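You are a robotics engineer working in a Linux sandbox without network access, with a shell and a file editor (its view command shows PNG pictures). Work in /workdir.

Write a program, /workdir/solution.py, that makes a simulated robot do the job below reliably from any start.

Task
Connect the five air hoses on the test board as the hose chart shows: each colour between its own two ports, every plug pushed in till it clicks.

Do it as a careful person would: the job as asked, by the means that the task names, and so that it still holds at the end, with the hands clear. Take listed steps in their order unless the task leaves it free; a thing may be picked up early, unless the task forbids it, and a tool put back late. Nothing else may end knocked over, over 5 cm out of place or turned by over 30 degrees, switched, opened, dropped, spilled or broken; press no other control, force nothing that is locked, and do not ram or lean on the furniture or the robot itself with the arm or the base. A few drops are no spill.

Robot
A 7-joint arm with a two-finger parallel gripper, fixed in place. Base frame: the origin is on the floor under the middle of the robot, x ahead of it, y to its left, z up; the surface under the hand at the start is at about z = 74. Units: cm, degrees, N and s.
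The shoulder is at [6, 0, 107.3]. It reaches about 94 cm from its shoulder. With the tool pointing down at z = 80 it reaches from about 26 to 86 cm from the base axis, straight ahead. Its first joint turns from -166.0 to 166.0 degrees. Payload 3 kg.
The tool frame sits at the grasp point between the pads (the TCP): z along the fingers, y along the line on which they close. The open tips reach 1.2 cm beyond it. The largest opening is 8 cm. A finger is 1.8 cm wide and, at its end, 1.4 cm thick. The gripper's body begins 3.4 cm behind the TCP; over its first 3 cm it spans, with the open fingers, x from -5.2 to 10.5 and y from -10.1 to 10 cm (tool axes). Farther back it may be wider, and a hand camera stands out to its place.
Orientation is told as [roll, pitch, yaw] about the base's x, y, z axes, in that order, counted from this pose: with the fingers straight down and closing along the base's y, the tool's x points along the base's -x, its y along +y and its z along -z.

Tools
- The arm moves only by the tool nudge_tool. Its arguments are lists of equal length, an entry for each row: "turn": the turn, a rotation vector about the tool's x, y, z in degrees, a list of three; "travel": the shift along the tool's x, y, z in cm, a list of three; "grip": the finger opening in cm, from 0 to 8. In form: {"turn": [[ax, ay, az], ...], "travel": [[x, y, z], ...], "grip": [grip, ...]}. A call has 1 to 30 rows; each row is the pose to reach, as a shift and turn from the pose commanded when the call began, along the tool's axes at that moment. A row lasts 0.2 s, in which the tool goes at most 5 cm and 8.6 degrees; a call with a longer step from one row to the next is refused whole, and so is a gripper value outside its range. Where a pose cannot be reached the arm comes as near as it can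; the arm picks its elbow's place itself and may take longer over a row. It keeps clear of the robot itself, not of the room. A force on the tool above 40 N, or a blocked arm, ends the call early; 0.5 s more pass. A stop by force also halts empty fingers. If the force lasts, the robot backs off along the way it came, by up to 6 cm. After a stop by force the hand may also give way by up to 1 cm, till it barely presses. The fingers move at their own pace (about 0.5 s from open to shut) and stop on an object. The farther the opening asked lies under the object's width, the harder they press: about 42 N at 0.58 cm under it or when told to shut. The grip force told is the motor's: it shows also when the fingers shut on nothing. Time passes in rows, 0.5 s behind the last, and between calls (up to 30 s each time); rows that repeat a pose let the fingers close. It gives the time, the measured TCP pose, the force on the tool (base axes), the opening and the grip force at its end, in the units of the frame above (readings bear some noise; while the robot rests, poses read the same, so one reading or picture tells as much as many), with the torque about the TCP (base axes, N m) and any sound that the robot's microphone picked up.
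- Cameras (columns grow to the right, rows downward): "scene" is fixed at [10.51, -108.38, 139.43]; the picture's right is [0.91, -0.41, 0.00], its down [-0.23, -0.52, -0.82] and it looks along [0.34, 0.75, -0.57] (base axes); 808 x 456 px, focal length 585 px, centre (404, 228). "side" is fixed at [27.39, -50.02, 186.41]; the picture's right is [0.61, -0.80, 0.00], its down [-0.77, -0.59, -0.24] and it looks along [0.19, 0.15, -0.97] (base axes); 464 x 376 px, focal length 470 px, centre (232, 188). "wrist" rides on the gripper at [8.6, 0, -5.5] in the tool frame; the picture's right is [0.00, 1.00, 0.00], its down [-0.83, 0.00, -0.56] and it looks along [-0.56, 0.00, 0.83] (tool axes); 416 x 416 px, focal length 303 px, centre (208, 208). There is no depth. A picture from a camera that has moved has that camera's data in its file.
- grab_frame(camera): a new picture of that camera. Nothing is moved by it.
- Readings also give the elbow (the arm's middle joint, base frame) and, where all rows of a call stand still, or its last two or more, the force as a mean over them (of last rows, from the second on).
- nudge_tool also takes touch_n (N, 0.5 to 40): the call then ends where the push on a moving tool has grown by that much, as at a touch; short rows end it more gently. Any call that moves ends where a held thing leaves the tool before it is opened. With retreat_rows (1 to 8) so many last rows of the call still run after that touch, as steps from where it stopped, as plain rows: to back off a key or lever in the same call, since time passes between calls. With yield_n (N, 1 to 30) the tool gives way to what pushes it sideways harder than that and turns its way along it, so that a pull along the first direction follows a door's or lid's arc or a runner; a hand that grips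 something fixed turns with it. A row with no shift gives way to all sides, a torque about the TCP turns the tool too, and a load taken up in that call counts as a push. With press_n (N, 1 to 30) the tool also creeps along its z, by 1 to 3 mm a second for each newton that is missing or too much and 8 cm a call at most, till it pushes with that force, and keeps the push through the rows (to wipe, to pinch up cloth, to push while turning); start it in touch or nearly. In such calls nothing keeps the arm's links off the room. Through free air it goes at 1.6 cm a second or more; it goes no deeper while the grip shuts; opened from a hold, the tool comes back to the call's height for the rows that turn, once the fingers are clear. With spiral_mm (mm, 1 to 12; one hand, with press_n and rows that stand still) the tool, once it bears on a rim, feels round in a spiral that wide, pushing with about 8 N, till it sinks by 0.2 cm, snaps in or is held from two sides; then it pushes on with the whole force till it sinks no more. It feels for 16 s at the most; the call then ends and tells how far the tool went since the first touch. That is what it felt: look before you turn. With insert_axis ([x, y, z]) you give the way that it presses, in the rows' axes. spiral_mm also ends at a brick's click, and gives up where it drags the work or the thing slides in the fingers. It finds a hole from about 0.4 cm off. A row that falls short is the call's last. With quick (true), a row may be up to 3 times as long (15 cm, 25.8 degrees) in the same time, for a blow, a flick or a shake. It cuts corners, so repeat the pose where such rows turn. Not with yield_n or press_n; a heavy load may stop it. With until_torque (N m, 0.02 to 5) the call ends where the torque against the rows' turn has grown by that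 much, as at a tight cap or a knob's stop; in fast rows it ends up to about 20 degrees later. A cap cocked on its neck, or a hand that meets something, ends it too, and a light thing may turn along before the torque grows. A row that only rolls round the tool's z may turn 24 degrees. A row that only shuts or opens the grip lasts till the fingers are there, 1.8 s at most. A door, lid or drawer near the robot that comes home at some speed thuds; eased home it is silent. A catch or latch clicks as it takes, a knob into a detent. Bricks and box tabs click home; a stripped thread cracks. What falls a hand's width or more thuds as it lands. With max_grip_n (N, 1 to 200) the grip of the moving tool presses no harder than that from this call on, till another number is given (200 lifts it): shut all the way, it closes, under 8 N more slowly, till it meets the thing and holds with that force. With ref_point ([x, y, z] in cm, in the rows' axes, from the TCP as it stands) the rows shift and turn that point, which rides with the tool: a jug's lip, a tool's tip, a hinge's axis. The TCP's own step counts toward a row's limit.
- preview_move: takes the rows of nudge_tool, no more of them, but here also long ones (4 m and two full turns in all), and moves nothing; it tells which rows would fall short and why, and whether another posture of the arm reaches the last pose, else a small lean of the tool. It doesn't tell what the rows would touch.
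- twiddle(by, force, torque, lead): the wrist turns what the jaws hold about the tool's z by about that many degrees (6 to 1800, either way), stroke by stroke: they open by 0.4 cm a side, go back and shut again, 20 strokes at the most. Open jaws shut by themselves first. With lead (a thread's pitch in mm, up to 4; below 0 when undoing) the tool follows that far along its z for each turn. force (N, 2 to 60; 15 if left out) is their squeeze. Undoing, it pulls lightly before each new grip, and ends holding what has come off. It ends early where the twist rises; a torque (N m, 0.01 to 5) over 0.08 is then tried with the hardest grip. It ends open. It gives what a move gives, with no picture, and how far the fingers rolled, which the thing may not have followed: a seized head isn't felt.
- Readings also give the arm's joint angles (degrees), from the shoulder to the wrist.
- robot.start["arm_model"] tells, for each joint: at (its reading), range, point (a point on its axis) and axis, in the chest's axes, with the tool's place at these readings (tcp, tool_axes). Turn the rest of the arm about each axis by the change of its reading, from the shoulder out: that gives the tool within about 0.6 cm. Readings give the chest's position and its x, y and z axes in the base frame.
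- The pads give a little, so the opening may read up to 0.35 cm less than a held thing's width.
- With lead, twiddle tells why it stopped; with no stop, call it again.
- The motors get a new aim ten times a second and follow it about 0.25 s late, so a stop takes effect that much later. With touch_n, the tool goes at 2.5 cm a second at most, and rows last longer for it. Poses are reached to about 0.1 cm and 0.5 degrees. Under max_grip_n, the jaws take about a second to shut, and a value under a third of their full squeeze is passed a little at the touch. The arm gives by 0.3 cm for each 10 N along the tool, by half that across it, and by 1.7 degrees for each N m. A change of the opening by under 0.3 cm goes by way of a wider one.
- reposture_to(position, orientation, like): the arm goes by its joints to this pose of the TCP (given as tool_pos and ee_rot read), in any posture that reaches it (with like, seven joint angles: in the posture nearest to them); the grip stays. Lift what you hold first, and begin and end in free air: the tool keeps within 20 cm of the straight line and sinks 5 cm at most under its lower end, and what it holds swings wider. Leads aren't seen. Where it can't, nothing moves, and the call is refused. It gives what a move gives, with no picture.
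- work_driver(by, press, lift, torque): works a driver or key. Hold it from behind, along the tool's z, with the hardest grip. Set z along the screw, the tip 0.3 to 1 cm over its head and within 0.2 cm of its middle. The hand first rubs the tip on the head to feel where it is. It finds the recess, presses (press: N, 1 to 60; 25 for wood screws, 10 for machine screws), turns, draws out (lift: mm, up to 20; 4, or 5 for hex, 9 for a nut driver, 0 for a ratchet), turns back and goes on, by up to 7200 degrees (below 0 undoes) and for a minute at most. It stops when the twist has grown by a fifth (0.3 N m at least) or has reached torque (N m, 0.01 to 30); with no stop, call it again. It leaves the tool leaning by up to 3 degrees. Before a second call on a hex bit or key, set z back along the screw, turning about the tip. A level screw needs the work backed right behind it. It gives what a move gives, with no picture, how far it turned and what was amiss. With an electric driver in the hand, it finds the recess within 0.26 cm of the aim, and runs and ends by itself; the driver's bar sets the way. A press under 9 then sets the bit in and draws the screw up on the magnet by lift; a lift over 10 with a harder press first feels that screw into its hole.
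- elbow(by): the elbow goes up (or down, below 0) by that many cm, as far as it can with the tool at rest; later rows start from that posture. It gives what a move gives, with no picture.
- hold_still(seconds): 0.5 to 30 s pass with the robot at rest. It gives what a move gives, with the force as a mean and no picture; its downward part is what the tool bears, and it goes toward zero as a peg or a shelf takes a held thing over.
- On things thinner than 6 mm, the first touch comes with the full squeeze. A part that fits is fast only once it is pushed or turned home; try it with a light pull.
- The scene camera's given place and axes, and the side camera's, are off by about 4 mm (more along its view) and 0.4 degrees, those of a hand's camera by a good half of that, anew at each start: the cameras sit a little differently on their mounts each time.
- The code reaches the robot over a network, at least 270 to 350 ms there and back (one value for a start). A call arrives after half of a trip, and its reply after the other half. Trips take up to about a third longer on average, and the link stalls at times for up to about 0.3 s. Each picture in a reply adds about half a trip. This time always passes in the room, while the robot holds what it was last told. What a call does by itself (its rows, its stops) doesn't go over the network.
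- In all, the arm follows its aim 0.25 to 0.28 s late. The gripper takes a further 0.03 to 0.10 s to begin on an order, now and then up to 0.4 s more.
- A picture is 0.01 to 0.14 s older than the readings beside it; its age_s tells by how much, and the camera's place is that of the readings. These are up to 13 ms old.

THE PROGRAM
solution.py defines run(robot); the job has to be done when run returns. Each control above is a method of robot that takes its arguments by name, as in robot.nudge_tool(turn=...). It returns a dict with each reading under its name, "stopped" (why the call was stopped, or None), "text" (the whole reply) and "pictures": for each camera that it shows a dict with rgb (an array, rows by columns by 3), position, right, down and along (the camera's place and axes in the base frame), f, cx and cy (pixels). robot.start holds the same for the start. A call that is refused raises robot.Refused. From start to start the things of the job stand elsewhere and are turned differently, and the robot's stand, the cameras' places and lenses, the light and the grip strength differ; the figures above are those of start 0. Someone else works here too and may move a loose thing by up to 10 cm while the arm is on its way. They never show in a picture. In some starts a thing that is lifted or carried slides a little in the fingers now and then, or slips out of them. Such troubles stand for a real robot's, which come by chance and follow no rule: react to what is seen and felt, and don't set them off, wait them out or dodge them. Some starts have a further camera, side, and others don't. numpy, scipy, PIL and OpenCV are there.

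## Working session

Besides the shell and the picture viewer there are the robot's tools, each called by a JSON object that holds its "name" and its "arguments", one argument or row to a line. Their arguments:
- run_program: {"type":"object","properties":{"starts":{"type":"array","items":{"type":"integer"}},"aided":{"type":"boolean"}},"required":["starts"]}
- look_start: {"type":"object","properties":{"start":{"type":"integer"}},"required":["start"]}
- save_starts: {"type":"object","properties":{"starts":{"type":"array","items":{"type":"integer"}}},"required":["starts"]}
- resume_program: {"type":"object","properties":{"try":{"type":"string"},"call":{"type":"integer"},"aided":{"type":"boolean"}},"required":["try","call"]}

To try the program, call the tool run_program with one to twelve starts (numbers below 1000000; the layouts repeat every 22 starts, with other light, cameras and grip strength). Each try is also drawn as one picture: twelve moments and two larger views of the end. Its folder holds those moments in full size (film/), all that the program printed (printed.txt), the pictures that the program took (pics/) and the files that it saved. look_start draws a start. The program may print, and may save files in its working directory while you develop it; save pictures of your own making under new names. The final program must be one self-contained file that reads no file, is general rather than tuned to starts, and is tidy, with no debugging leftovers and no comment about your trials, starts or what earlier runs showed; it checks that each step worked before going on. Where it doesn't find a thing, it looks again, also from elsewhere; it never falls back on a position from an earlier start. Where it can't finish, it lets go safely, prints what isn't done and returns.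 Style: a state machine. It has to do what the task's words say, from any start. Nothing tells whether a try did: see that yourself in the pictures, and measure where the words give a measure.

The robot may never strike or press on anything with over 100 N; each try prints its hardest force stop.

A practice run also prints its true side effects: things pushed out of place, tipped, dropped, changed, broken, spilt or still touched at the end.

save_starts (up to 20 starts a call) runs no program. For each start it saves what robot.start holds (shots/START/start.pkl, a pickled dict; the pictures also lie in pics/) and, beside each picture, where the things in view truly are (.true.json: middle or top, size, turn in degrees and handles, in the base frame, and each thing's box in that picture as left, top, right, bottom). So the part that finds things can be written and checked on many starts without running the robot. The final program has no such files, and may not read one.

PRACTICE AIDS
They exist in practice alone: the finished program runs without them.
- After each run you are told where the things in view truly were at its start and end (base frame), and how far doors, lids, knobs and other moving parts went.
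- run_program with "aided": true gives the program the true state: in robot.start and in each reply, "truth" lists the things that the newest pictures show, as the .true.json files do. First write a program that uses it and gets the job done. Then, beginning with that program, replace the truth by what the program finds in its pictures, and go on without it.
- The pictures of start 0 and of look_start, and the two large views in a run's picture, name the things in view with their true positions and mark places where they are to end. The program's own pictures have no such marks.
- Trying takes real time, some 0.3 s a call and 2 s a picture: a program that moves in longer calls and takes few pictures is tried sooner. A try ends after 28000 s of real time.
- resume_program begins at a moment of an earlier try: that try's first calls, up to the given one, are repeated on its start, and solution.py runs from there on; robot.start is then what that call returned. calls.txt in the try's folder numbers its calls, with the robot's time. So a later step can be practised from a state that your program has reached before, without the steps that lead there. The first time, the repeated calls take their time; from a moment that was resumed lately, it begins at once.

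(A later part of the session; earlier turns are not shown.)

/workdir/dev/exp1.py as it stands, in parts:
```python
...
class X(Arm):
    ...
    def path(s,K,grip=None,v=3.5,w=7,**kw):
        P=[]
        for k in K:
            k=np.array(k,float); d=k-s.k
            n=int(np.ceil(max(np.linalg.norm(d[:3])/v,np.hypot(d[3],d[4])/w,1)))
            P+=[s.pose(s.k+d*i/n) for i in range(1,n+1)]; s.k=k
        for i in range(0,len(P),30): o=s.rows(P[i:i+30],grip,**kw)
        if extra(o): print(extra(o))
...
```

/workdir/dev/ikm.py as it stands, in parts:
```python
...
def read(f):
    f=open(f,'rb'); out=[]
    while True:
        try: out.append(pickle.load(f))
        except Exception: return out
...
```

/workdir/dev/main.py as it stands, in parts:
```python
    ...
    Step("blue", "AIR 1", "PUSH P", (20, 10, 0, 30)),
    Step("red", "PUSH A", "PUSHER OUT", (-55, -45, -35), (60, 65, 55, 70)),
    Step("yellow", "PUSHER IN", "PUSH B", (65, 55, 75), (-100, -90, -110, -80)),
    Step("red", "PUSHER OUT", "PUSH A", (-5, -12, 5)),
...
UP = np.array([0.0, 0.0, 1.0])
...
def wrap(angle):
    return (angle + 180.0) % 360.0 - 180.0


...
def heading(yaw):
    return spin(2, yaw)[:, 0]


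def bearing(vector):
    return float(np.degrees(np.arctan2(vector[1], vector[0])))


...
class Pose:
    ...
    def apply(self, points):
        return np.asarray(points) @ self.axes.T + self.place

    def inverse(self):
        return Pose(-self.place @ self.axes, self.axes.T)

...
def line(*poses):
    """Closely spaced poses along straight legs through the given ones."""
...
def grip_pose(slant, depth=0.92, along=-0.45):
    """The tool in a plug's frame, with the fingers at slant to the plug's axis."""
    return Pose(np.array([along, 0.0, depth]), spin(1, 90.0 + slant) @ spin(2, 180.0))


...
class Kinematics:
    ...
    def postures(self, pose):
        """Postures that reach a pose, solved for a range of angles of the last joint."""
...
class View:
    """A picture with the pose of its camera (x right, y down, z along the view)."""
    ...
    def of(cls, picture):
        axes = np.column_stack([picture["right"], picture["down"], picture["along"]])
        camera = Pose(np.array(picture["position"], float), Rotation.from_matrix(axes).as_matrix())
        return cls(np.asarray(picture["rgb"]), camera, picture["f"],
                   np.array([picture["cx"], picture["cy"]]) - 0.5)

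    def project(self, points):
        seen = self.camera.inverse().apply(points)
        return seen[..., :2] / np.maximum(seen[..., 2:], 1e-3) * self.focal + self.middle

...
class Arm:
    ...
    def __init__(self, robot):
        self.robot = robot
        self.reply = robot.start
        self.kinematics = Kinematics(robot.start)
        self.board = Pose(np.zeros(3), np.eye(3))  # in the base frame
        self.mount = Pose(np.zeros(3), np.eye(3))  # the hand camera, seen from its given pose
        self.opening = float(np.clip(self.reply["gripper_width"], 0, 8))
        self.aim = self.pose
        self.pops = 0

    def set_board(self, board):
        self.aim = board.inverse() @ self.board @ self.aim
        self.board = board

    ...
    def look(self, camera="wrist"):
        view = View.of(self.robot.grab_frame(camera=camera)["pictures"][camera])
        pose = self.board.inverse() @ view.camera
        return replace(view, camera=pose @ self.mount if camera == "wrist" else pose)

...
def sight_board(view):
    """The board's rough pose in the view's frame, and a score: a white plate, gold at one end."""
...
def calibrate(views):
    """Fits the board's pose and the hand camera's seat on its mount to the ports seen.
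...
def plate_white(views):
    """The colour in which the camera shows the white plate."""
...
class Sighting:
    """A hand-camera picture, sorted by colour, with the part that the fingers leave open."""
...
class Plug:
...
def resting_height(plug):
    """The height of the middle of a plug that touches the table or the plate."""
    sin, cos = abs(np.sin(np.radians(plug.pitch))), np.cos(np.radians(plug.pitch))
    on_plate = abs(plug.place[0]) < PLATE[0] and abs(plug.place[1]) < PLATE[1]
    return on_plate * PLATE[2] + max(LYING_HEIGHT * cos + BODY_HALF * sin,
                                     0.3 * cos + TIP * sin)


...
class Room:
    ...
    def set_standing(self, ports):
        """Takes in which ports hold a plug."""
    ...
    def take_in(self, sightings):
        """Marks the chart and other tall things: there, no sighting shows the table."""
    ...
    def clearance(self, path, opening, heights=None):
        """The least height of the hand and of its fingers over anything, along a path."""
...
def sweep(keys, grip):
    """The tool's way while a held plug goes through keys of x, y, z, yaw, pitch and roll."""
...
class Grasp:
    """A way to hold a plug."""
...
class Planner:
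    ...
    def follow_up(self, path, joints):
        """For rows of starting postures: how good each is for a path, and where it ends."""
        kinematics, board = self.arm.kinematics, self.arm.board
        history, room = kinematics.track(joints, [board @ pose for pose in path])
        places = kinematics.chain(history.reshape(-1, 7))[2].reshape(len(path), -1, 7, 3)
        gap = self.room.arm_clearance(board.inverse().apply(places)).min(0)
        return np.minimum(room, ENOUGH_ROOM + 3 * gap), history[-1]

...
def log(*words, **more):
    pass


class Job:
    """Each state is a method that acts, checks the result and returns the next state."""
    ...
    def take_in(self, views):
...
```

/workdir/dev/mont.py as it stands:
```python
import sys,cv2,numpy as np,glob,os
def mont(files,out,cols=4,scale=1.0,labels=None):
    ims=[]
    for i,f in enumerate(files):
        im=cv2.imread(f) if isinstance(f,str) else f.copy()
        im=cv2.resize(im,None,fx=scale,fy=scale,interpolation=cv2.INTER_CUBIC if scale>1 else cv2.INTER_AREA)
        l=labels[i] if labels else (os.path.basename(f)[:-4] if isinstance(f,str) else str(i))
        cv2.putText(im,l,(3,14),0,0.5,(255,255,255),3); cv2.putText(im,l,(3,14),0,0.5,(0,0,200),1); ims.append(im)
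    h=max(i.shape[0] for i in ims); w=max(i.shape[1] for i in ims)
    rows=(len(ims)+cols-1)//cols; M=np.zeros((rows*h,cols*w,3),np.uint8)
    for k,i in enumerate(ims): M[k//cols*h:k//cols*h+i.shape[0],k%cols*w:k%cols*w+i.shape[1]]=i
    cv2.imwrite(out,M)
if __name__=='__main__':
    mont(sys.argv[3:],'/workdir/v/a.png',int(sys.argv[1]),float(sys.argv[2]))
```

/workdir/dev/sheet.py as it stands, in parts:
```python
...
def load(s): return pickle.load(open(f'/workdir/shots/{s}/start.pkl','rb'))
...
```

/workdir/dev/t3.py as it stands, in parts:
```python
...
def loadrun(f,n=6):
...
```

{"name": "run_program", "arguments": {
  "starts": [26,30,34,35,36,37,39,40,42,43],
  "aided": true
}}

```text
start 26: the program ran to its end; ended at 20 s after 12 calls; force stops 0; side effects: none; picture: runs/016_start26/film.png
truly, at the start (base frame, cm): blue air hose middle [75.5, 3.9, 74.4]; blue hose plug middle [66.1, 18.6, 74.6], turned 33.0 degrees; blue hose plug middle [84.8, -10.8, 74.6], turned 33.0 degrees; blue air hose middle [47.2, 44.7, 74.4]; blue hose plug middle [34.9, 57.1, 74.6], turned 45.0 degrees; blue hose plug middle [59.5, 32.4, 74.6], turned 45.0 degrees; red air hose middle [84.0, 7.0, 74.4]; red hose plug middle [74.9, 21.9, 74.6], turned 32.0 degrees; red hose plug middle [93.1, -7.8, 74.6], turned 32.0 degrees; yellow air hose middle [40.0, 40.3, 74.4]; yellow hose plug middle [25.2, 49.4, 74.6], turned 58.0 degrees; yellow hose plug middle [54.9, 31.2, 74.6], turned 58.0 degrees; green air hose middle [49.0, 50.6, 74.4]; green hose plug middle [37.7, 63.8, 74.6], turned 40.0 degrees; green hose plug middle [60.2, 37.3, 74.6], turned 40.0 degrees
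truly, at the end (base frame, cm): blue air hose middle [75.5, 3.9, 74.4]; blue hose plug middle [66.1, 18.6, 74.6], turned 33.0 degrees; blue hose plug middle [84.8, -10.8, 74.6], turned 33.0 degrees; blue air hose middle [47.2, 44.7, 74.4]; blue hose plug middle [34.9, 57.1, 74.6], turned 45.0 degrees; blue hose plug middle [59.5, 32.4, 74.6], turned 45.0 degrees; red air hose middle [84.0, 7.0, 74.4]; red hose plug middle [74.9, 21.9, 74.6], turned 32.0 degrees; red hose plug middle [93.1, -7.8, 74.6], turned 32.0 degrees; yellow air hose middle [40.0, 40.3, 74.4]; yellow hose plug middle [25.2, 49.4, 74.6], turned 58.0 degrees; yellow hose plug middle [54.9, 31.2, 74.6], turned 58.0 degrees; green air hose middle [49.0, 50.6, 74.4]; green hose plug middle [37.7, 63.8, 74.6], turned 40.0 degrees; green hose plug middle [60.2, 37.3, 74.6], turned 40.0 degrees

start 30: the program ran to its end; ended at 20 s after 12 calls; force stops 0; side effects: none; picture: runs/016_start30/film.png
truly, at the start (base frame, cm): blue air hose middle [49.9, 53.3, 74.4]; blue hose plug middle [32.8, 56.0, 74.6], turned 83.0 degrees; blue hose plug middle [66.9, 49.2, 74.6], turned 73.0 degrees; blue air hose middle [6.4, 61.0, 74.4]; blue hose plug middle [-11.0, 61.0, 74.6], turned 90.0 degrees; blue hose plug middle [23.9, 61.0, 74.6], turned 90.0 degrees; red air hose middle [61.0, 54.5, 74.4]; red hose plug middle [44.1, 58.9, 74.6], turned 75.0 degrees; red hose plug middle [77.8, 49.9, 74.6], turned 75.0 degrees; yellow air hose middle [9.2, 56.9, 74.4]; yellow hose plug middle [-8.2, 56.6, 74.6], turned 91.0 degrees; yellow hose plug middle [26.6, 57.2, 74.6], turned 91.0 degrees; green air hose middle [5.3, 65.4, 74.4]; green hose plug middle [-12.1, 66.2, 74.6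], turned 87.0 degrees; green hose plug middle [22.6, 64.6, 74.6], turned 87.0 degrees
truly, at the end (base frame, cm): blue air hose middle [49.9, 53.3, 74.4]; blue hose plug middle [32.8, 56.0, 74.6], turned 83.0 degrees; blue hose plug middle [66.9, 49.2, 74.6], turned 73.0 degrees; blue air hose middle [6.4, 61.0, 74.4]; blue hose plug middle [-11.0, 61.0, 74.6], turned 90.0 degrees; blue hose plug middle [23.9, 61.0, 74.6], turned 90.0 degrees; red air hose middle [61.0, 54.5, 74.4]; red hose plug middle [44.1, 58.9, 74.6], turned 75.0 degrees; red hose plug middle [77.8, 49.9, 74.6], turned 75.0 degrees; yellow air hose middle [9.2, 56.9, 74.4]; yellow hose plug middle [-8.2, 56.6, 74.6], turned 91.0 degrees; yellow hose plug middle [26.6, 57.2, 74.6], turned 91.0 degrees; green air hose middle [5.3, 65.4, 74.4]; green hose plug middle [-12.1, 66.2, 74.6], turned 87.0 degrees; green hose plug middle [22.6, 64.6, 74.6], turned 87.0 degrees

start 34: the program ran to its end; ended at 21 s after 13 calls; force stops 0; side effects: none; picture: runs/016_start34/film.png
truly, at the start (base frame, cm): blue air hose middle [68.7, 11.8, 74.4]; blue hose plug middle [59.0, 26.3, 74.6], turned 34.0 degrees; blue hose plug middle [78.4, -2.7, 74.6], turned 34.0 degrees; blue air hose middle [40.7, 51.2, 74.4]; blue hose plug middle [28.3, 63.4, 74.6], turned 46.0 degrees; blue hose plug middle [53.2, 39.0, 74.6], turned 46.0 degrees; red air hose middle [74.4, 19.8, 74.4]; red hose plug middle [63.2, 33.1, 74.6], turned 40.0 degrees; red hose plug middle [85.7, 6.5, 74.6], turned 40.0 degrees; yellow air hose middle [40.8, 42.8, 74.4]; yellow hose plug middle [27.6, 54.2, 74.6], turned 49.0 degrees; yellow hose plug middle [53.9, 31.4, 74.6], turned 49.0 degrees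; green air hose middle [50.6, 49.4, 74.4]; green hose plug middle [37.0, 60.2, 74.6], turned 51.0 degrees; green hose plug middle [64.2, 38.5, 74.6], turned 51.0 degrees
truly, at the end (base frame, cm): blue air hose middle [68.7, 11.8, 74.4]; blue hose plug middle [59.0, 26.3, 74.6], turned 34.0 degrees; blue hose plug middle [78.4, -2.7, 74.6], turned 34.0 degrees; blue air hose middle [40.7, 51.2, 74.4]; blue hose plug middle [28.3, 63.4, 74.6], turned 46.0 degrees; blue hose plug middle [53.2, 39.0, 74.6], turned 46.0 degrees; red air hose middle [74.4, 19.8, 74.4]; red hose plug middle [63.2, 33.1, 74.6], turned 40.0 degrees; red hose plug middle [85.7, 6.5, 74.6], turned 40.0 degrees; yellow air hose middle [40.8, 42.8, 74.4]; yellow hose plug middle [27.6, 54.2, 74.6], turned 49.0 degrees; yellow hose plug middle [53.9, 31.4, 74.6], turned 49.0 degrees; green air hose middle [50.6, 49.4, 74.4]; green hose plug middle [37.0, 60.2, 74.6], turned 51.0 degrees; green hose plug middle [64.2, 38.5, 74.6], turned 51.0 degrees

start 35: the program ran to its end; ended at 22 s after 13 calls; force stops 0; side effects: none; picture: runs/016_start35/film.png
truly, at the start (base frame, cm): blue air hose middle [51.1, -47.8, 74.4]; blue hose plug middle [50.7, -30.4, 74.6], turned 1.0 degrees; blue hose plug middle [51.5, -65.2, 74.6], turned 1.0 degrees; blue air hose middle [54.7, -4.7, 74.4]; blue hose plug middle [55.4, 12.7, 74.6], turned -2.0 degrees; blue hose plug middle [54.1, -22.1, 74.6], turned -2.0 degrees; red air hose middle [63.2, -43.0, 74.4]; red hose plug middle [59.7, -26.0, 74.6], turned 12.0 degrees; red hose plug middle [66.7, -60.0, 74.6], turned 12.0 degrees; yellow air hose middle [50.4, -0.4, 74.4]; yellow hose plug middle [50.8, 17.0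, 74.6], turned -1.0 degrees; yellow hose plug middle [50.1, -17.8, 74.6], turned -1.0 degrees; green air hose middle [61.5, -1.4, 74.4]; green hose plug middle [63.8, 15.8, 74.6], turned -8.0 degrees; green hose plug middle [59.2, -18.7, 74.6], turned -8.0 degrees
truly, at the end (base frame, cm): blue air hose middle [51.1, -47.8, 74.4]; blue hose plug middle [50.7, -30.4, 74.6], turned 1.0 degrees; blue hose plug middle [51.5, -65.2, 74.6], turned 1.0 degrees; blue air hose middle [54.7, -4.7, 74.4]; blue hose plug middle [55.4, 12.7, 74.6], turned -2.0 degrees; blue hose plug middle [54.1, -22.1, 74.6], turned -2.0 degrees; red air hose middle [63.2, -43.0, 74.4]; red hose plug middle [59.7, -26.0, 74.6], turned 12.0 degrees; red hose plug middle [66.7, -60.0, 74.6], turned 12.0 degrees; yellow air hose middle [50.4, -0.4, 74.4]; yellow hose plug middle [50.8, 17.0, 74.6], turned -1.0 degrees; yellow hose plug middle [50.1, -17.8, 74.6], turned -1.0 degrees; green air hose middle [61.5, -1.4, 74.4]; green hose plug middle [63.8, 15.8, 74.6], turned -8.0 degrees; green hose plug middle [59.2, -18.7, 74.6], turned -8.0 degrees

start 36: the program ran to its end; ended at 23 s after 13 calls; force stops 0; side effects: none; picture: runs/016_start36/film.png
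truly, at the start (base frame, cm): blue air hose middle [57.3, 51.0, 74.5]; blue hose plug middle [42.9, 60.4, 74.7], turned 42.0 degrees; blue hose plug middle [73.7, 46.2, 74.6], turned 82.0 degrees; blue air hose middle [9.9, 59.6, 74.4]; blue hose plug middle [-7.5, 59.9, 74.6], turned 89.0 degrees; blue hose plug middle [27.3, 59.4, 74.6], turned 89.0 degrees; red air hose middle [51.3, 54.4, 74.4]; red hose plug middle [34.2, 57.7, 74.6], turned 79.0 degrees; red hose plug middle [68.4, 52.0, 74.6], turned 86.0 degrees; yellow air hose middle [9.1, 54.4, 74.4]; yellow hose plug middle [-8.3, 53.4, 74.6], turned 93.0 degrees; yellow hose plug middle [26.5, 55.4, 74.6], turned 93.0 degrees; green air hose middle [1.5, 65.1, 74.4]; green hose plug middle [-15.4, 61.1, 74.6], turned 103.0 degrees; green hose plug middle [18.5, 69.0, 74.6], turned 103.0 degrees
truly, at the end (base frame, cm): blue air hose middle [57.3, 51.0, 74.5]; blue hose plug middle [42.9, 60.4, 74.7], turned 42.0 degrees; blue hose plug middle [73.7, 46.2, 74.6], turned 82.0 degrees; blue air hose middle [9.9, 59.6, 74.4]; blue hose plug middle [-7.5, 59.9, 74.6], turned 89.0 degrees; blue hose plug middle [27.3, 59.4, 74.6], turned 89.0 degrees; red air hose middle [51.3, 54.4, 74.4]; red hose plug middle [34.2, 57.7, 74.6], turned 79.0 degrees; red hose plug middle [68.4, 52.0, 74.6], turned 86.0 degrees; yellow air hose middle [9.1, 54.4, 74.4]; yellow hose plug middle [-8.3, 53.4, 74.6], turned 93.0 degrees; yellow hose plug middle [26.5, 55.4, 74.6], turned 93.0 degrees; green air hose middle [1.5, 65.1, 74.4]; green hose plug middle [-15.4, 61.1, 74.6], turned 103.0 degrees; green hose plug middle [18.5, 69.0, 74.6], turned 103.0 degrees

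start 37: the program ran to its end; ended at 21 s after 12 calls; force stops 0; side effects: none; picture: runs/016_start37/film.png
truly, at the start (base frame, cm): blue air hose middle [54.0, 52.3, 74.4]; blue hose plug middle [36.8, 55.4, 74.6], turned 80.0 degrees; blue hose plug middle [71.1, 49.2, 74.6], turned 80.0 degrees; blue air hose middle [8.4, 56.9, 74.4]; blue hose plug middle [-8.9, 58.6, 74.6], turned 84.0 degrees; blue hose plug middle [25.7, 55.2, 74.6], turned 84.0 degrees; red air hose middle [45.2, 65.1, 74.4]; red hose plug middle [28.0, 62.2, 74.6], turned 100.0 degrees; red hose plug middle [62.3, 68.1, 74.6], turned 100.0 degrees; yellow air hose middle [0.2, 54.3, 74.4]; yellow hose plug middle [-17.2, 53.2, 74.6], turned 93.0 degrees; yellow hose plug middle [17.5, 55.3, 74.6], turned 93.0 degrees; green air hose middle [3.4, 64.1, 74.4]; green hose plug middle [-13.9, 62.9, 74.6], turned 94.0 degrees; green hose plug middle [20.8, 65.3, 74.6], turned 94.0 degrees
truly, at the end (base frame, cm): blue air hose middle [54.0, 52.3, 74.4]; blue hose plug middle [36.8, 55.4, 74.6], turned 80.0 degrees; blue hose plug middle [71.1, 49.2, 74.6], turned 80.0 degrees; blue air hose middle [8.4, 56.9, 74.4]; blue hose plug middle [-8.9, 58.6, 74.6], turned 84.0 degrees; blue hose plug middle [25.7, 55.2, 74.6], turned 84.0 degrees; red air hose middle [45.2, 65.1, 74.4]; red hose plug middle [28.0, 62.2, 74.6], turned 100.0 degrees; red hose plug middle [62.3, 68.1, 74.6], turned 100.0 degrees; yellow air hose middle [0.2, 54.3, 74.4]; yellow hose plug middle [-17.2, 53.2, 74.6], turned 93.0 degrees; yellow hose plug middle [17.5, 55.3, 74.6], turned 93.0 degrees; green air hose middle [3.4, 64.1, 74.4]; green hose plug middle [-13.9, 62.9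, 74.6], turned 94.0 degrees; green hose plug middle [20.8, 65.3, 74.6], turned 94.0 degrees

start 39: the program ran to its end; ended at 22 s after 13 calls; force stops 0; side effects: none; picture: runs/016_start39/film.png
truly, at the start (base frame, cm): blue air hose middle [74.7, 26.5, 74.4]; blue hose plug middle [61.1, 37.4, 74.6], turned 51.0 degrees; blue hose plug middle [88.2, 15.6, 74.6], turned 51.0 degrees; blue air hose middle [46.4, 53.2, 74.4]; blue hose plug middle [38.4, 68.7, 74.6], turned 27.0 degrees; blue hose plug middle [54.4, 37.8, 74.6], turned 27.0 degrees; red air hose middle [75.1, 15.1, 74.4]; red hose plug middle [63.4, 27.9, 74.6], turned 42.0 degrees; red hose plug middle [86.9, 2.3, 74.6], turned 42.0 degrees; yellow air hose middle [39.1, 48.4, 74.4]; yellow hose plug middle [27.5, 61.4, 74.6], turned 42.0 degrees; yellow hose plug middle [50.6, 35.4, 74.6], turned 42.0 degrees; green air hose middle [37.3, 58.9, 74.4]; green hose plug middle [25.1, 71.3, 74.6], turned 45.0 degrees; green hose plug middle [49.4, 46.4, 74.7], turned 45.0 degrees
truly, at the end (base frame, cm): blue air hose middle [74.7, 26.5, 74.4]; blue hose plug middle [61.1, 37.4, 74.6], turned 51.0 degrees; blue hose plug middle [88.2, 15.6, 74.6], turned 51.0 degrees; blue air hose middle [46.4, 53.2, 74.4]; blue hose plug middle [38.4, 68.7, 74.6], turned 27.0 degrees; blue hose plug middle [54.4, 37.8, 74.6], turned 27.0 degrees; red air hose middle [75.1, 15.1, 74.4]; red hose plug middle [63.4, 27.9, 74.6], turned 42.0 degrees; red hose plug middle [86.9, 2.3, 74.6], turned 42.0 degrees; yellow air hose middle [39.1, 48.4, 74.4]; yellow hose plug middle [27.5, 61.4, 74.6], turned 42.0 degrees; yellow hose plug middle [50.6, 35.4, 74.6], turned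 42.0 degrees; green air hose middle [37.3, 58.9, 74.4]; green hose plug middle [25.1, 71.3, 74.6], turned 45.0 degrees; green hose plug middle [49.4, 46.4, 74.7], turned 45.0 degrees

start 40: the program ran to its end; ended at 22 s after 13 calls; force stops 0; side effects: none; picture: runs/016_start40/film.png
truly, at the start (base frame, cm): blue air hose middle [49.3, 56.5, 74.4]; blue hose plug middle [31.9, 56.0, 74.7], turned 88.0 degrees; blue hose plug middle [66.7, 56.8, 74.6], turned 91.0 degrees; blue air hose middle [8.7, 69.9, 74.4]; blue hose plug middle [-7.7, 75.3, 74.6], turned 65.0 degrees; blue hose plug middle [25.9, 67.8, 74.6], turned 88.0 degrees; red air hose middle [37.6, 55.6, 74.4]; red hose plug middle [20.6, 59.4, 74.6], turned 78.0 degrees; red hose plug middle [54.5, 51.7, 74.6], turned 77.0 degrees; yellow air hose middle [5.2, 53.0, 74.6]; yellow hose plug middle [-11.6, 50.3, 74.7], turned 93.0 degrees; yellow hose plug middle [22.2, 54.6, 74.7], turned 88.0 degrees; green air hose middle [1.6, 67.0, 74.4]; green hose plug middle [-15.7, 68.7, 74.6], turned 85.0 degrees; green hose plug middle [18.8, 65.1, 74.6], turned 83.0 degrees; hose chart middle [30.0, 83.8, 87.3], turned -6.0 degrees
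truly, at the end (base frame, cm): blue air hose middle [49.3, 56.5, 74.4]; blue hose plug middle [31.9, 56.0, 74.7], turned 88.0 degrees; blue hose plug middle [66.7, 56.8, 74.6], turned 91.0 degrees; blue air hose middle [8.7, 69.9, 74.4]; blue hose plug middle [-7.7, 75.3, 74.6], turned 65.0 degrees; blue hose plug middle [25.9, 67.8, 74.6], turned 88.0 degrees; red air hose middle [37.6, 55.6, 74.4]; red hose plug middle [20.6, 59.4, 74.6], turned 78.0 degrees; red hose plug middle [54.5, 51.7, 74.6], turned 77.0 degrees; yellow air hose middle [5.2, 53.0, 74.6]; yellow hose plug middle [-11.6, 50.3, 74.7], turned 93.0 degrees; yellow hose plug middle [22.2, 54.6, 74.7], turned 88.0 degrees; green air hose middle [1.6, 67.0, 74.4]; green hose plug middle [-15.7, 68.7, 74.6], turned 85.0 degrees; green hose plug middle [18.8, 65.1, 74.6], turned 83.0 degrees

start 42: the program ran to its end; ended at 23 s after 13 calls; force stops 0; side effects: none; picture: runs/016_start42/film.png
truly, at the start (base frame, cm): blue air hose middle [49.1, 51.2, 74.4]; blue hose plug middle [32.2, 55.4, 74.6], turned 76.0 degrees; blue hose plug middle [66.0, 47.1, 74.6], turned 76.0 degrees; blue air hose middle [-4.5, 59.6, 74.4]; blue hose plug middle [-21.9, 59.7, 74.6], turned 90.0 degrees; blue hose plug middle [12.9, 59.6, 74.6], turned 90.0 degrees; red air hose middle [43.3, 64.1, 74.4]; red hose plug middle [25.9, 64.1, 74.6], turned 90.0 degrees; red hose plug middle [60.7, 64.2, 74.6], turned 90.0 degrees; yellow air hose middle [3.0, 56.1, 74.4]; yellow hose plug middle [-14.3, 54.8, 74.6], turned 94.0 degrees; yellow hose plug middle [20.4, 57.3, 74.6], turned 94.0 degrees; green air hose middle [-1.2, 64.2, 74.4]; green hose plug middle [-18.6, 64.9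, 74.6], turned 88.0 degrees; green hose plug middle [16.1, 63.4, 74.6], turned 88.0 degrees; hose chart middle [26.3, 79.2, 87.3], turned -7.0 degrees
truly, at the end (base frame, cm): blue air hose middle [49.1, 51.2, 74.4]; blue hose plug middle [32.2, 55.4, 74.6], turned 76.0 degrees; blue hose plug middle [66.0, 47.1, 74.6], turned 76.0 degrees; blue air hose middle [-4.5, 59.6, 74.4]; blue hose plug middle [-21.9, 59.7, 74.6], turned 90.0 degrees; blue hose plug middle [12.9, 59.6, 74.6], turned 90.0 degrees; red air hose middle [43.3, 64.1, 74.4]; red hose plug middle [25.9, 64.1, 74.6], turned 90.0 degrees; red hose plug middle [60.7, 64.2, 74.6], turned 90.0 degrees; yellow air hose middle [3.0, 56.1, 74.4]; yellow hose plug middle [-14.3, 54.8, 74.6], turned 94.0 degrees; yellow hose plug middle [20.4, 57.3, 74.6], turned 94.0 degrees; green air hose middle [-1.2, 64.2, 74.4]; green hose plug middle [-18.6, 64.9, 74.6], turned 88.0 degrees; green hose plug middle [16.1, 63.4, 74.6], turned 88.0 degrees

start 43: the program ran to its end; ended at 20 s after 12 calls; force stops 0; side effects: none; picture: runs/016_start43/film.png
truly, at the start (base frame, cm): blue air hose middle [60.5, 24.0, 74.4]; blue hose plug middle [49.0, 37.1, 74.6], turned 41.0 degrees; blue hose plug middle [72.0, 11.0, 74.6], turned 41.0 degrees; blue air hose middle [29.2, 62.5, 74.4]; blue hose plug middle [16.5, 74.4, 74.6], turned 47.0 degrees; blue hose plug middle [41.9, 50.6, 74.6], turned 47.0 degrees; red air hose middle [69.7, 24.6, 74.4]; red hose plug middle [58.3, 37.7, 74.6], turned 41.0 degrees; red hose plug middle [81.1, 11.5, 74.6], turned 41.0 degrees; yellow air hose middle [27.4, 55.7, 74.4]; yellow hose plug middle [13.3, 65.9, 74.6], turned 54.0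 degrees; yellow hose plug middle [41.5, 45.5, 74.6], turned 54.0 degrees; green air hose middle [44.8, 60.0, 74.4]; green hose plug middle [36.8, 75.5, 74.6], turned 27.0 degrees; green hose plug middle [52.8, 44.6, 74.6], turned 27.0 degrees
truly, at the end (base frame, cm): blue air hose middle [60.5, 24.0, 74.4]; blue hose plug middle [49.0, 37.1, 74.6], turned 41.0 degrees; blue hose plug middle [72.0, 11.0, 74.6], turned 41.0 degrees; blue air hose middle [29.2, 62.5, 74.4]; blue hose plug middle [16.5, 74.4, 74.6], turned 47.0 degrees; blue hose plug middle [41.9, 50.6, 74.6], turned 47.0 degrees; red air hose middle [69.7, 24.6, 74.4]; red hose plug middle [58.3, 37.7, 74.6], turned 41.0 degrees; red hose plug middle [81.1, 11.5, 74.6], turned 41.0 degrees; yellow air hose middle [27.4, 55.7, 74.4]; yellow hose plug middle [13.3, 65.9, 74.6], turned 54.0 degrees; yellow hose plug middle [41.5, 45.5, 74.6], turned 54.0 degrees; green air hose middle [44.8, 60.0, 74.4]; green hose plug middle [36.8, 75.5, 74.6], turned 27.0 degrees; green hose plug middle [52.8, 44.6, 74.6], turned 27.0 degrees
```

```bash
cd /workdir/dev; cat > syn.py <<'E'
"""a Job per layout, with the room as a recorded survey shows it (cached in rooms.pkl)"""
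import pickle,main,glob,os,time
from main import *
np.set_printoptions(suppress=True,precision=1,linewidth=170)
class Fake:
    def __init__(s,start): s.start=start
def files():
    F={}
    for f in sorted(glob.glob('/workdir/runs/01[3456]_*/rec.pkl')):
        if os.path.getsize(f)>3.5e6: F[int(f.split('start')[1].split('/')[0])%22]=f
    return F
def build():
    from ikm import read
    out={}
    for k,f in sorted(files().items()):
        L=read(f); S=L[0][2]; R=[o for n,kw,o in L if n=='grab_frame' and 'wrist' in o['pictures']][:9 if '013_' in f else 6]
        out[k]=dict(start=S,R=R)
    pickle.dump(out,open('/workdir/dev/surveys.pkl','wb'))
def survey(k,D=None):
    d=(D or pickle.load(open('/workdir/dev/surveys.pkl','rb')))[k]; J=Job(Fake(d['start']))
    board=sight_board(View.of(d['start']['pictures']['scene']))[0]; V=[View.of(o['pictures']['wrist']) for o in d['R']]
    b,m,cnt=calibrate([replace(v,camera=board.inverse()@v.camera) for v in V[:6]]); board=board@b
    V=[replace(v,camera=board.inverse()@v.camera@m) for v in V]; J.arm.set_board(board); J.arm.mount=m; J.white=plate_white(V); J.take_in(V[3:]); J.V=V; J.cnt=cnt
    return J
def cache():
    D=pickle.load(open('/workdir/dev/surveys.pkl','rb')); out={}
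    for k in D:
        J=survey(k,D); r=J.room
        out[k]=dict(start={a:b for a,b in D[k]['start'].items() if a!='pictures'},board=(J.arm.board.place,J.arm.board.axes),cnt=J.cnt,
          room={a:getattr(r,a) for a in ('bare','covered','tall','supply','hoses')},loose=[vars(p) for p in J.planner.loose])
    pickle.dump(out,open('/workdir/dev/rooms.pkl','wb'))
C=None
def make(k):
    global C
    C=C or pickle.load(open('/workdir/dev/rooms.pkl','rb'))
    import copy; d=copy.deepcopy(C[k]); J=Job(Fake(d['start'])); J.arm.set_board(Pose(*d['board']))
    for a,b in d['room'].items(): setattr(J.room,a,b)
    J.room.set_standing([]); J.planner.loose=[Plug(**p) for p in d['loose']]; J.sh=J.arm.board.inverse().apply(J.arm.kinematics.shoulder); J.cnt=d['cnt']
    return J
if __name__=='__main__':
    build(); cache()
E
python syn.py; cat > t8.py <<'E'
from syn import *
from mont import mont
ims=[];lab=[]
for k in range(22):
    J=make(k); room=J.room
    im=np.dstack([room.bare*90,room.bare*50+room.tall*60,room.tall*60]).astype('u1'); im[room.board>0]=200; im[room.board>1]=120; im[room.supply]=0
    COL=dict(blue=(255,160,0),green=(0,220,0),red=(0,0,255),yellow=(0,255,255))
    for c in COL: im[room.hoses[c]]=COL[c]
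    px=lambda q:(int((q[0]+32)*4),int((q[1]+68)*4))
    for p in J.planner.loose: cv2.circle(im,px(p.place),6,(255,255,255),1); cv2.line(im,px(p.place),px(p.place+4*p.axis),(255,255,255))
    for r in (40,80): cv2.circle(im,px(J.sh),r*4,(160,160,160))
    ims.append(im[::-1][40:-40,50:330]); lab.append('%d (%d,%d) n%d'%(k,*J.sh[:2].round(),len(J.planner.loose)))
mont(ims,'../v/a.png',8,.72,lab)
E
python t8.py
```

```text
(no output)
```

View /workdir/v/a.png

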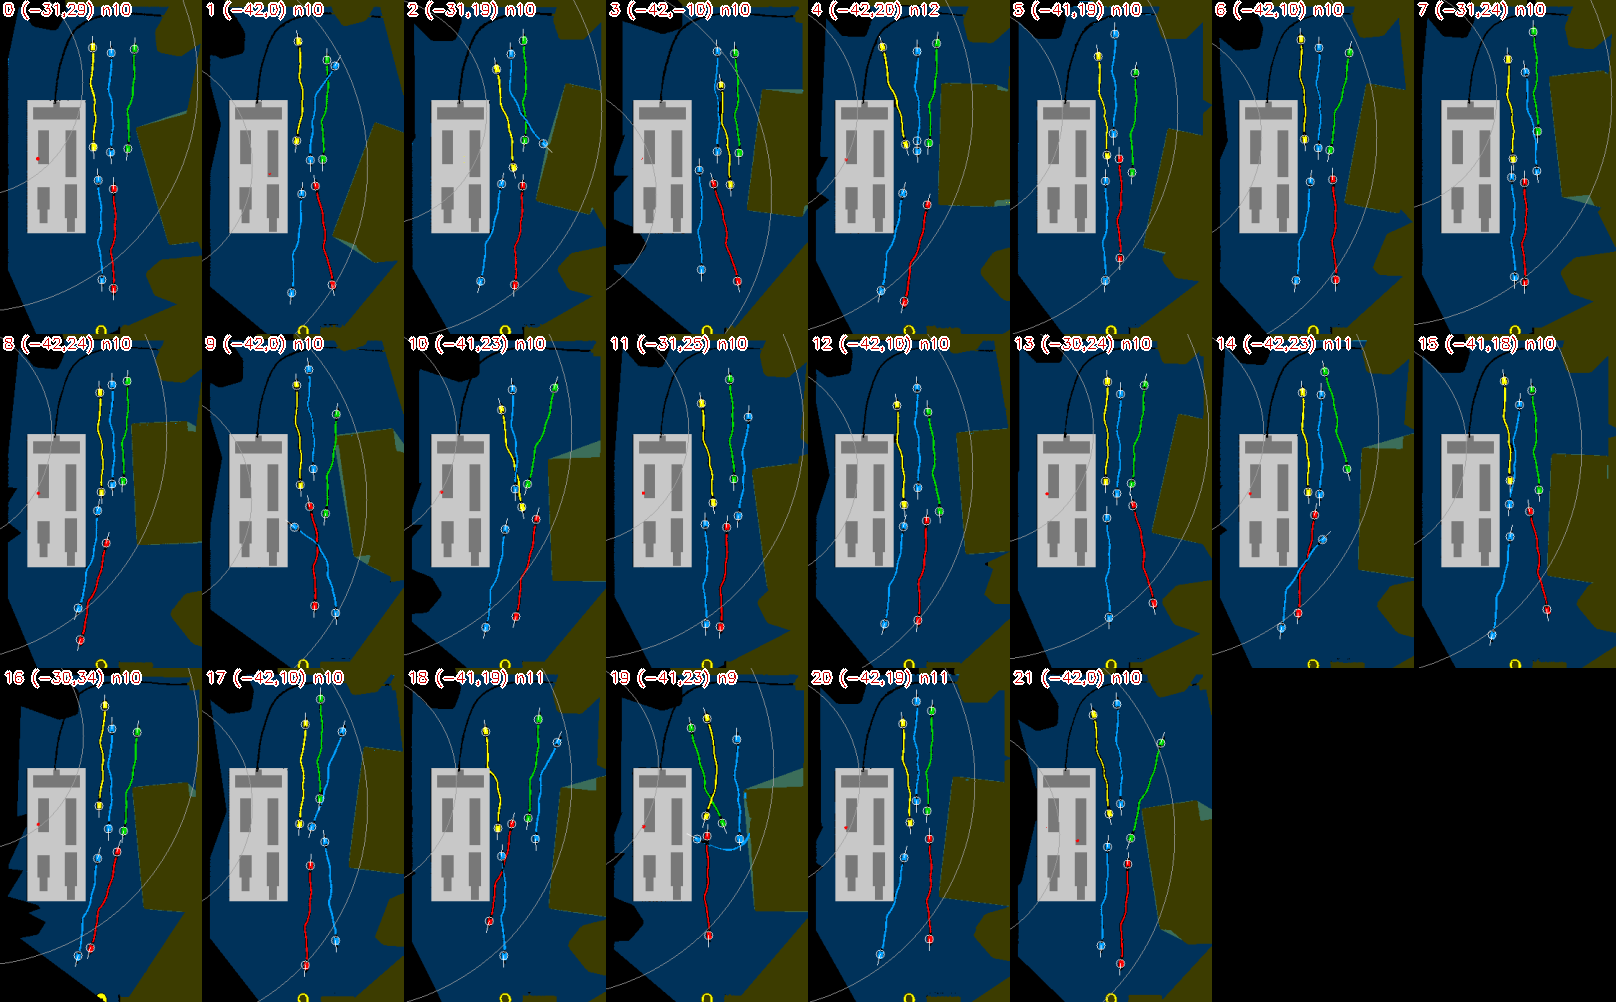

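```bash
cd /workdir/dev
cat > t9.py <<'E'
from syn import *
G=grip_pose(38,.9)
def best(J,path):
    K=J.arm.kinematics; K.limits[3,1]=165
    Q=K.postures(J.arm.board@path[0])
    if not len(Q): return -9,-9
    room=J.planner.follow_up(path,Q)[0]
    br=Q[:,6]<-45
    return max(room[br],default=-9),max(room[~br],default=-9)
H=range(-130,131,10)
def ch(v): return '.' if v<3 else 'x' if v<8 else '#'
for k in (16,0,11,2,10,18,17,9,3):
    J=make(k); print('layout',k,J.sh[:2].round())
    row=''
    for n,p in enumerate(('AIR 2','LIFT P','LIFT A','LIFT UP','AIR 1','PUSH P','PUSH B','PUSHER OUT','PUSHER IN')):
        r=[best(J,sweep([[*(PORTS[p]+UP*z),h,90,0] for z in (7,1.2)],G)) for h in H]
        t=''.join('B' if a>=8 and b>=8 else 'g' if a>=8 else 'o' if b>=8 else '~' if max(a,b)>3 else '.' for a,b in r)
        row+='%-5s%s|%s  '%(p.replace('PUSHER ','').replace('USH ','').replace('IFT ',''),t[:13],t[13:])+('\n' if n%5==4 else '')
    print(row)
E
python t9.py
```

```text
layout 16 [-30.  34.]
AIR 2.~ggggggggggg|gBBBBg~.~Bg~..  LP   ggggggggggggg|BBBBBo~~BBg~~.  LA   ggggggggggggB|BBBBBoogBBBg~~  LUP  gggggggggggBB|BBoooooBBBBBBB  AIR 1ggggggggggggg|ggBBBBBoooBBBg  
PP   ggggggggggggg|gBBBBBoooBBBBg  PB   ggggggggggggg|BBBBoooooBBBBB  OUT  ggggggggggggg|BBoooooooBBBBB  IN   ggggggggggggg|BooooooooBBBBB  
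layout 0 [-31.  29.]
AIR 2~.~~ggggggggg|gBBBBg~..gB~..  LP   ~gggggggggggg|BBBBBg~.gBg~..  LA   ggggggggggggB|BBBBBB~~BBg~~.  LUP  gggggggggggBB|BBBooooBBBBBBB  AIR 1~gggggggggggg|ggBBBBBBo~gBBg  
PP   ggggggggggggg|gBBBBBooooBBBg  PB   ggggggggggggg|BBBBBooooBBBBB  OUT  ggggggggggggg|BBBooooooBBBBB  IN   ggggggggggggg|BBoooooooBBBBB  
layout 11 [-31.  25.]
AIR 2o~..~gggggggg|ggBBBg~..~B~~.  LP   .~~gggggggggg|gBBBBg~.~Bg~..  LA   ~gggggggggggg|BBBBBg~.gBg~..  LUP  ggggggggggggB|BBBBoooBBBBggB  AIR 1o~ggggggggggg|gggBBBBBB~~BBB  
PP   ggggggggggggg|gBBBBBBoo~gBBg  PB   ggggggggggggg|BBBBBBoooBBBBg  OUT  ggggggggggggg|BBBBoooooBBBBB  IN   ggggggggggggg|BBBooooooBBBBB  
layout 2 [-31.  19.]
AIR 2~o~..~~gggggg|ggggBBg~...g~~  LP   ~..~ggggggggg|gBBBBg~..~B~..  LA   ..~gggggggggg|BBBBBg~.~Bg~..  LUP  ggggggggggggB|BBBBBoo~BBBg~~  AIR 1Bo~gggggggggg|gggBBBBBBB~~BB  
PP   ~~ggggggggggg|ggBBBBBBo~~BBg  PB   ggggggggggggg|gBBBBBBoooBBBg  OUT  ggggggggggggg|BBBBBooooBBBBB  IN   ggggggggggggg|BBBBoooooBBBBB  
layout 10 [-41.  23.]
AIR 2o~ggggggggggg|gggBBBBBBo~gBB  LP   ggggggggggggg|ggBBBBBooogBBB  LA   ggggggggggggg|gBBBBBBoooBBBg  LUP  ggggggggggggg|BBBBoooooBBBBB  AIR 1BBggggggggggg|gggBBBBBooooBB  
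PP   Bgggggggggggg|gggBBBBooooBBB  PB   ggggggggggggg|ggBBBooooooBBB  OUT  ggggggggggggg|gBBBooooooBBBB  IN   ggggggggggggg|gBooooooooBBBB  
layout 18 [-41.  19.]
AIR 2Bo~gggggggggg|gggBBBBBBBo~BB  LP   ~gggggggggggg|ggBBBBBBoo~BBB  LA   Bgggggggggggg|ggBBBBBooogBBB  LUP  ggggggggggggg|BBBBBooooBBBBB  AIR 1BBggggggggggg|ggggBBBBBooooB  
PP   Bgggggggggggg|gggBBBBoooooBB  PB   ggggggggggggg|ggBBBBoooooBBB  OUT  ggggggggggggg|ggBBBooooooBBB  IN   ggggggggggggg|gBBoooooooBBBB  
layout 17 [-42.  10.]
AIR 2BBoBggggggggg|gggggBBBBBBoog  LP   Boggggggggggg|ggggBBBBBBo~gB  LA   o~ggggggggggg|gggBBBBBBoo~BB  LUP  ggggggggggggg|gBBBBBooooBBBB  AIR 1BBBgggggggggg|gggggBBBBooooo  
PP   BBBgggggggggg|ggggBBBBoooooB  PB   Bgggggggggggg|gggBBBBoooooBB  OUT  ggggggggggggg|ggBBBBoooooBBB  IN   ggggggggggggg|ggBBBooooooBBB  
layout 9 [-42.   0.]
AIR 2BBBBBgggggggg|ggggggBBBBBBoo  LP   BBogggggggggg|gggggBBBBBBooo  LA   BBogggggggggg|ggggBBBBBBooog  LUP  Bgggggggggggg|ggBBBBBBoo~BBB  AIR 1BBBBBgggggggg|ggggggBBBBoooo  
PP   BBBBggggggggg|gggggBBBBBoooo  PB   BBBgggggggggg|ggggBBBBBooooB  OUT  Bgggggggggggg|gggBBBBoooooBB  IN   Bgggggggggggg|ggBBBBoooooBBB  
layout 3 [-42. -10.]
AIR 2BBBBBBggggggg|ggggggggBBBBoo  LP   BBBBBgggggggg|gggggggBBBBBoo  LA   BBBBBgggggggg|ggggggBBBBBooo  LUP  Boggggggggggg|ggggBBBBBoo~gB  AIR 1BBBBBgggggggg|ggggggggBBBooo  
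PP   BBBBBgggggggg|gggggggBBBoooo  PB   BBBBggggggggg|ggggggBBBBoooo  OUT  BBBgggggggggg|ggggBBBBBooooB  IN   BBggggggggggg|gggBBBBBooooBB  
```

```bash
cd /workdir/dev; cat > t10.py <<'E'
from syn import *
import sys
def across(J,anchor,port,grasp,lean):
    A,top=PORTS[anchor],PORTS[port]
    place,(yaw,pitch,roll)=grasp.plug.place,grasp.key[3:]
    start=bearing(place-A); far,near=(np.linalg.norm((p-A)[:2]) for p in (place,top))
    inward=-heading(start)*np.clip(far-22,0,4); turn=wrap(lean-yaw)
    before=top+4*heading(lean)+UP*(HOVER+5); arrive=bearing(before-A); swing=11
    keys=[grasp.key,[*(place+inward+UP*6),yaw,pitch+3,roll]]
    for share,radius,height,dip in ((0.25,18,14,45),(0.55,swing,17,65),(0.8,(swing+near)/2,16,82)):
        m=A+min(radius,max(far,near))*heading(start+share*(arrive-start)); keys.append([*m[:2],height,yaw+share*turn,max(dip,pitch),0])
    keys+=[[*before,yaw+turn,90,0],[*(top+UP*SEATED_HEIGHT),yaw+turn,90,0]]
    return sweep(keys,grasp.grip)
def feas(J,anchor,port,t,dy,pitch,leans):
    p=Plug('blue',np.append((PORTS[anchor]+26.5*heading(t))[:2],0),t+dy,pitch); p.place[2]=resting_height(p)
    g=Grasp(p,0,grip_pose(38,.96),2.3)
    if J.room.clearance([g.pose,g.hover],2.3)<0: return 'c'
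    K=J.arm.kinematics; K.limits[3,1]=165; Q=K.postures(J.arm.board@g.hover)
    if not len(Q): return '_'
    b=-9
    for h in leans:
        path=(line(g.hover,g.pose)+across(J,anchor,port,g,h))[::2]
        b=max(b,J.planner.follow_up(path,Q)[0].max())
        if b>=8: break
    return '#' if b>=8 else '+' if b>3 else '.'
CASES=[('LIFT P','AIR 2',range(0,91,15),(20,0,45,70,90)),('AIR 2','LIFT P',range(0,91,15),(0,10)),('PUSH P','AIR 1',range(30,106,15),(20,0,45,70,90)),('AIR 1','PUSH P',range(30,106,15),(0,10)),('PUSH A','PUSHER OUT',range(45,106,15),(0,-10,-40)),('PUSHER OUT','PUSH A',range(-120,-29,15),(0,-10)),('PUSHER IN','PUSH B',range(-120,-29,15),(0,-10))]
for a,b,T,leans in CASES:
    print(a,'->',b,'  trails',list(T),' each: yaw-20,0,+20 at pitch 3, then 21')
    for k in (16,11,2,10,17,3):
        J=make(k); J.room.supply[:]=False; J.room.set_standing([])
        print('  %2d'%k,'  '.join(''.join(feas(J,a,b,t,dy,3,leans) for dy in (-20,0,20))+' '+''.join(feas(J,a,b,t,dy,21,leans) for dy in (-20,0,20)) for t in T),flush=True)
E
time python t10.py
```

```text
LIFT P -> AIR 2   trails [0, 15, 30, 45, 60, 75, 90]  each: yaw-20,0,+20 at pitch 3, then 21
  16 +## ccc  ### c#c  #c# ##c  ##+ ###  .+. +++  ... ...  ... ...
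  11 ++# ###  .## ###  +c+ ###  +++ ##+  ..+ .++  ... ...  ... ...
   2 ++# cc#  .+# ###  .c# ###  .++ ##+  ..+ +++  ... ...  ... ...
  10 ### ccc  ### ###  #c# ###  ### ##.  ##+ ##+  ### #+#  ++# ###
  17 ### ###  ### ###  #c# ###  ### ###  ### ###  ### ###  ### ##+
   3 ### ###  ### ###  #c# ###  ### ###  ### ###  ### ###  ### ###
AIR 2 -> LIFT P   trails [0, 15, 30, 45, 60, 75, 90]  each: yaw-20,0,+20 at pitch 3, then 21
  16 .## ccc  .#c #cc  +## ###  +## ###  .+. ##.  ..+ ...  ..+ ...
  11 +.# ###  .+# ###  .+# ###  .++ ###  .+# ###  ..+ +++  ... ...
   2 +.+ ###  +++ ###  .++ ###  .+# ###  .+# ###  ..+ ++#  ..+ ..+
  10 ##+ ###  #++ ###  +++ ###  +++ ###  +++ ##+  +++ ##+  ++. #+.
  17 ##+ ###  ##. ###  #+. ###  #+. ###  #.. ###  +.. ##+  ... ##.
   3 ### ###  ### ###  ### ###  ##. ###  #+. ###  #.. ###  #.. ##.
PUSH P -> AIR 1   trails [30, 45, 60, 75, 90, 105]  each: yaw-20,0,+20 at pitch 3, then 21
  16 ccc ccc  ##c ##c  ### ###  ### ###  ++# ++#  .++ ..+
  11 ##c ###  ### ###  ##+ ##+  ### ##+  +++ +#+  ..+ ..+
   2 +cc ccc  ### ###  ### ###  ### ##+  +#+ +#+  .++ .++
  10 #cc ccc  ### ###  ##. ###  ##. #..  #.. ###  ### ###
  17 ##c ccc  ### ##+  ### ###  ##+ ##+  ##. ##.  ##. #.#
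   3 ##c ccc  ### ##c  ### ##+  ### ###  ### ##.  ### #+#
AIR 1 -> PUSH P   trails [30, 45, 60, 75, 90, 105]  each: yaw-20,0,+20 at pitch 3, then 21
  16 ##c ###  ### ##.  ### ##.  ##. ##.  ++. +.#  .++ ..+
  11 +#+ ###  +++ ###  +++ ##+  +#+ ##+  +++ #+.  .++ .++
   2 +#c #cc  +#+ ###  +++ ##+  ++. ##+  ++. ##.  .+. ++.
  10 #+. ###  +.. ##.  ... ##.  ... #+.  ... #..  ... +..
  17 #+c #cc  ##. ###  +.. ##.  ... ##.  +.. #..  ... #..
   3 ##c #cc  ##. ###  #.. ##+  +.. ##.  +.. ##.  ... #+.
PUSH A -> PUSHER OUT   trails [45, 60, 75, 90, 105]  each: yaw-20,0,+20 at pitch 3, then 21
  16 ccc ccc  #.+ #++  +.+ +.+  ..+ .++  cc+ .++
  11 ### ##+  ### ###  ##+ #++  +.+ +#+  cc+ ..+
   2 +++ ##c  ##+ ###  +#. ##+  ++. ++.  cc+ ..+
  10 ..c ##c  ... #+.  ... #..  ... ...  cc. ...
  17 +.. ##.  ... ##.  ... #+.  ... #..  cc. +..
   3 ##. ##c  #.. ##+  +.. ##.  ... ##.  cc. #..
PUSHER OUT -> PUSH A   trails [-120, -105, -90, -75, -60, -45, -30]  each: yaw-20,0,+20 at pitch 3, then 21
  16 ### ###  ### ###  ### ###  ### ###  ##. ###  cc. ccc  ccc ccc
  11 ### ###  ### ###  ### ###  ### ###  ### ###  ##+ ###  c++ ccc
   2 ### ###  ### ###  ### ###  ### ###  ### ###  c## ###  ccc ccc
  10 ### ###  ### ###  ### ###  ### ###  ### ###  c#. cc#  ccc ccc
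  17 ### ###  ### ###  ### ###  ### ###  ### ###  ### ###  cc+ ccc
   3 ### ###  ### ###  ### ###  ### ###  ### ###  c## ###  cc# ccc
PUSHER IN -> PUSH B   trails [-120, -105, -90, -75, -60, -45, -30]  each: yaw-20,0,+20 at pitch 3, then 21
  16 ### ###  ### ###  ### ###  ##+ _.+  ++. ___  c.. ccc  cc+ ccc
  11 ### ###  ### ###  ### ###  ### ###  ##+ ###  ##. ###  c++ ccc
   2 ### ###  ### ###  ### ###  ### ###  ### ###  ##+ ###  ##. cc#
  10 ### ###  ### ###  ### ###  ### ###  ##. _##  c.. cc_  cc. ccc
  17 ### ###  ### ###  ### ###  ### ###  ### ###  ### ###  ##. ###
   3 ### ###  ### ###  ### ###  ### ###  ### ###  ### ###  c## ###
real	0m44.419s
user	0m44.379s
sys	0m0.236s
```

```bash
cd /workdir/dev
cat > close.py <<'E'
"""collects the close looks and in-hand pictures of aided runs with the truth"""
from t3 import *
import re,sys
def collect(pattern):
    out=[]
    for d in sorted(glob.glob('/workdir/runs/'+pattern)):
        L,R,V,board,m,info=loadrun(d+'/rec.pkl'); w=plate_white(V[:6]); B=board.inverse()
        def sig(n):
            o=L[n][2]; v=View.of(o['pictures']['wrist']); return replace(v,camera=B@v.camera@m),o['gripper_width']
        def truth(n,place):
            T=[t for k in (n,n-1,n-2) for t in L[k][2].get('truth',[]) if 'plug' in t['name']]
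            t=min(T,key=lambda t:np.linalg.norm(B.apply(t['centre'])-place)); return t['name'].split()[0],B.apply(t['centre']),t
        for l in open(d+'/log.txt'):
            g=re.match(r'\[(\d+)\]   close \[(.*?)\] (\S+) (\S+)',l)
            if g:
                n=int(g[1]); place=np.array(g[2].split(),float); ks=[k for k in range(n-5,n+1) if L[k][0]=='grab_frame'][-2:]
                col,c,t=truth(n,place); out.append(dict(run=d[14:],n=n,views=[sig(k) for k in ks],white=w,col=col,c=c,t=t,est=Plug(col,place,float(g[3]),float(g[4]))))
    return out
if __name__=='__main__':
    C=collect('014_*'); pickle.dump(C,open('close.pkl','wb'))
    from mont import mont
    ims=[]
    for c in sorted(C,key=lambda c:c['c'][2]-c['est'].place[2])[:10:2]+C[:1]:
        print(c['run'],c['n'],c['col'],(c['est'].place-c['c']).round(2),c['est'].pitch,c['t'].get('tilt'))
        for v,op in c['views']:
            S=Sighting(v,c['white'],op); u=v.project(c['c']).astype(int); sl=np.s_[max(u[1]-70,0):u[1]+70,max(u[0]-40,0):u[0]+40]
            ims.append(np.hstack([v.rgb[sl][...,::-1],np.dstack([S.maps[c['col']][sl]*255]*3).astype('u1')]))
    mont(ims,'../v/a.png',4,2)
E
python close.py
```

```text
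Traceback (most recent call last):
  File "/workdir/dev/close.py", line 20, in <module>
    C=collect('014_*'); pickle.dump(C,open('close.pkl','wb'))
  File "/workdir/dev/close.py", line 17, in collect
    col,c,t=truth(n,place); out.append(dict(run=d[14:],n=n,views=[sig(k) for k in ks],white=w,col=col,c=c,t=t,est=Plug(col,place,float(g[3]),float(g[4]))))
                                                                  ~~~^^^
  File "/workdir/dev/close.py", line 9, in sig
    o=L[n][2]; v=View.of(o['pictures']['wrist']); return replace(v,camera=B@v.camera@m),o['gripper_width']
                                                                                        ~^^^^^^^^^^^^^^^^^
KeyError: 'gripper_width'
```

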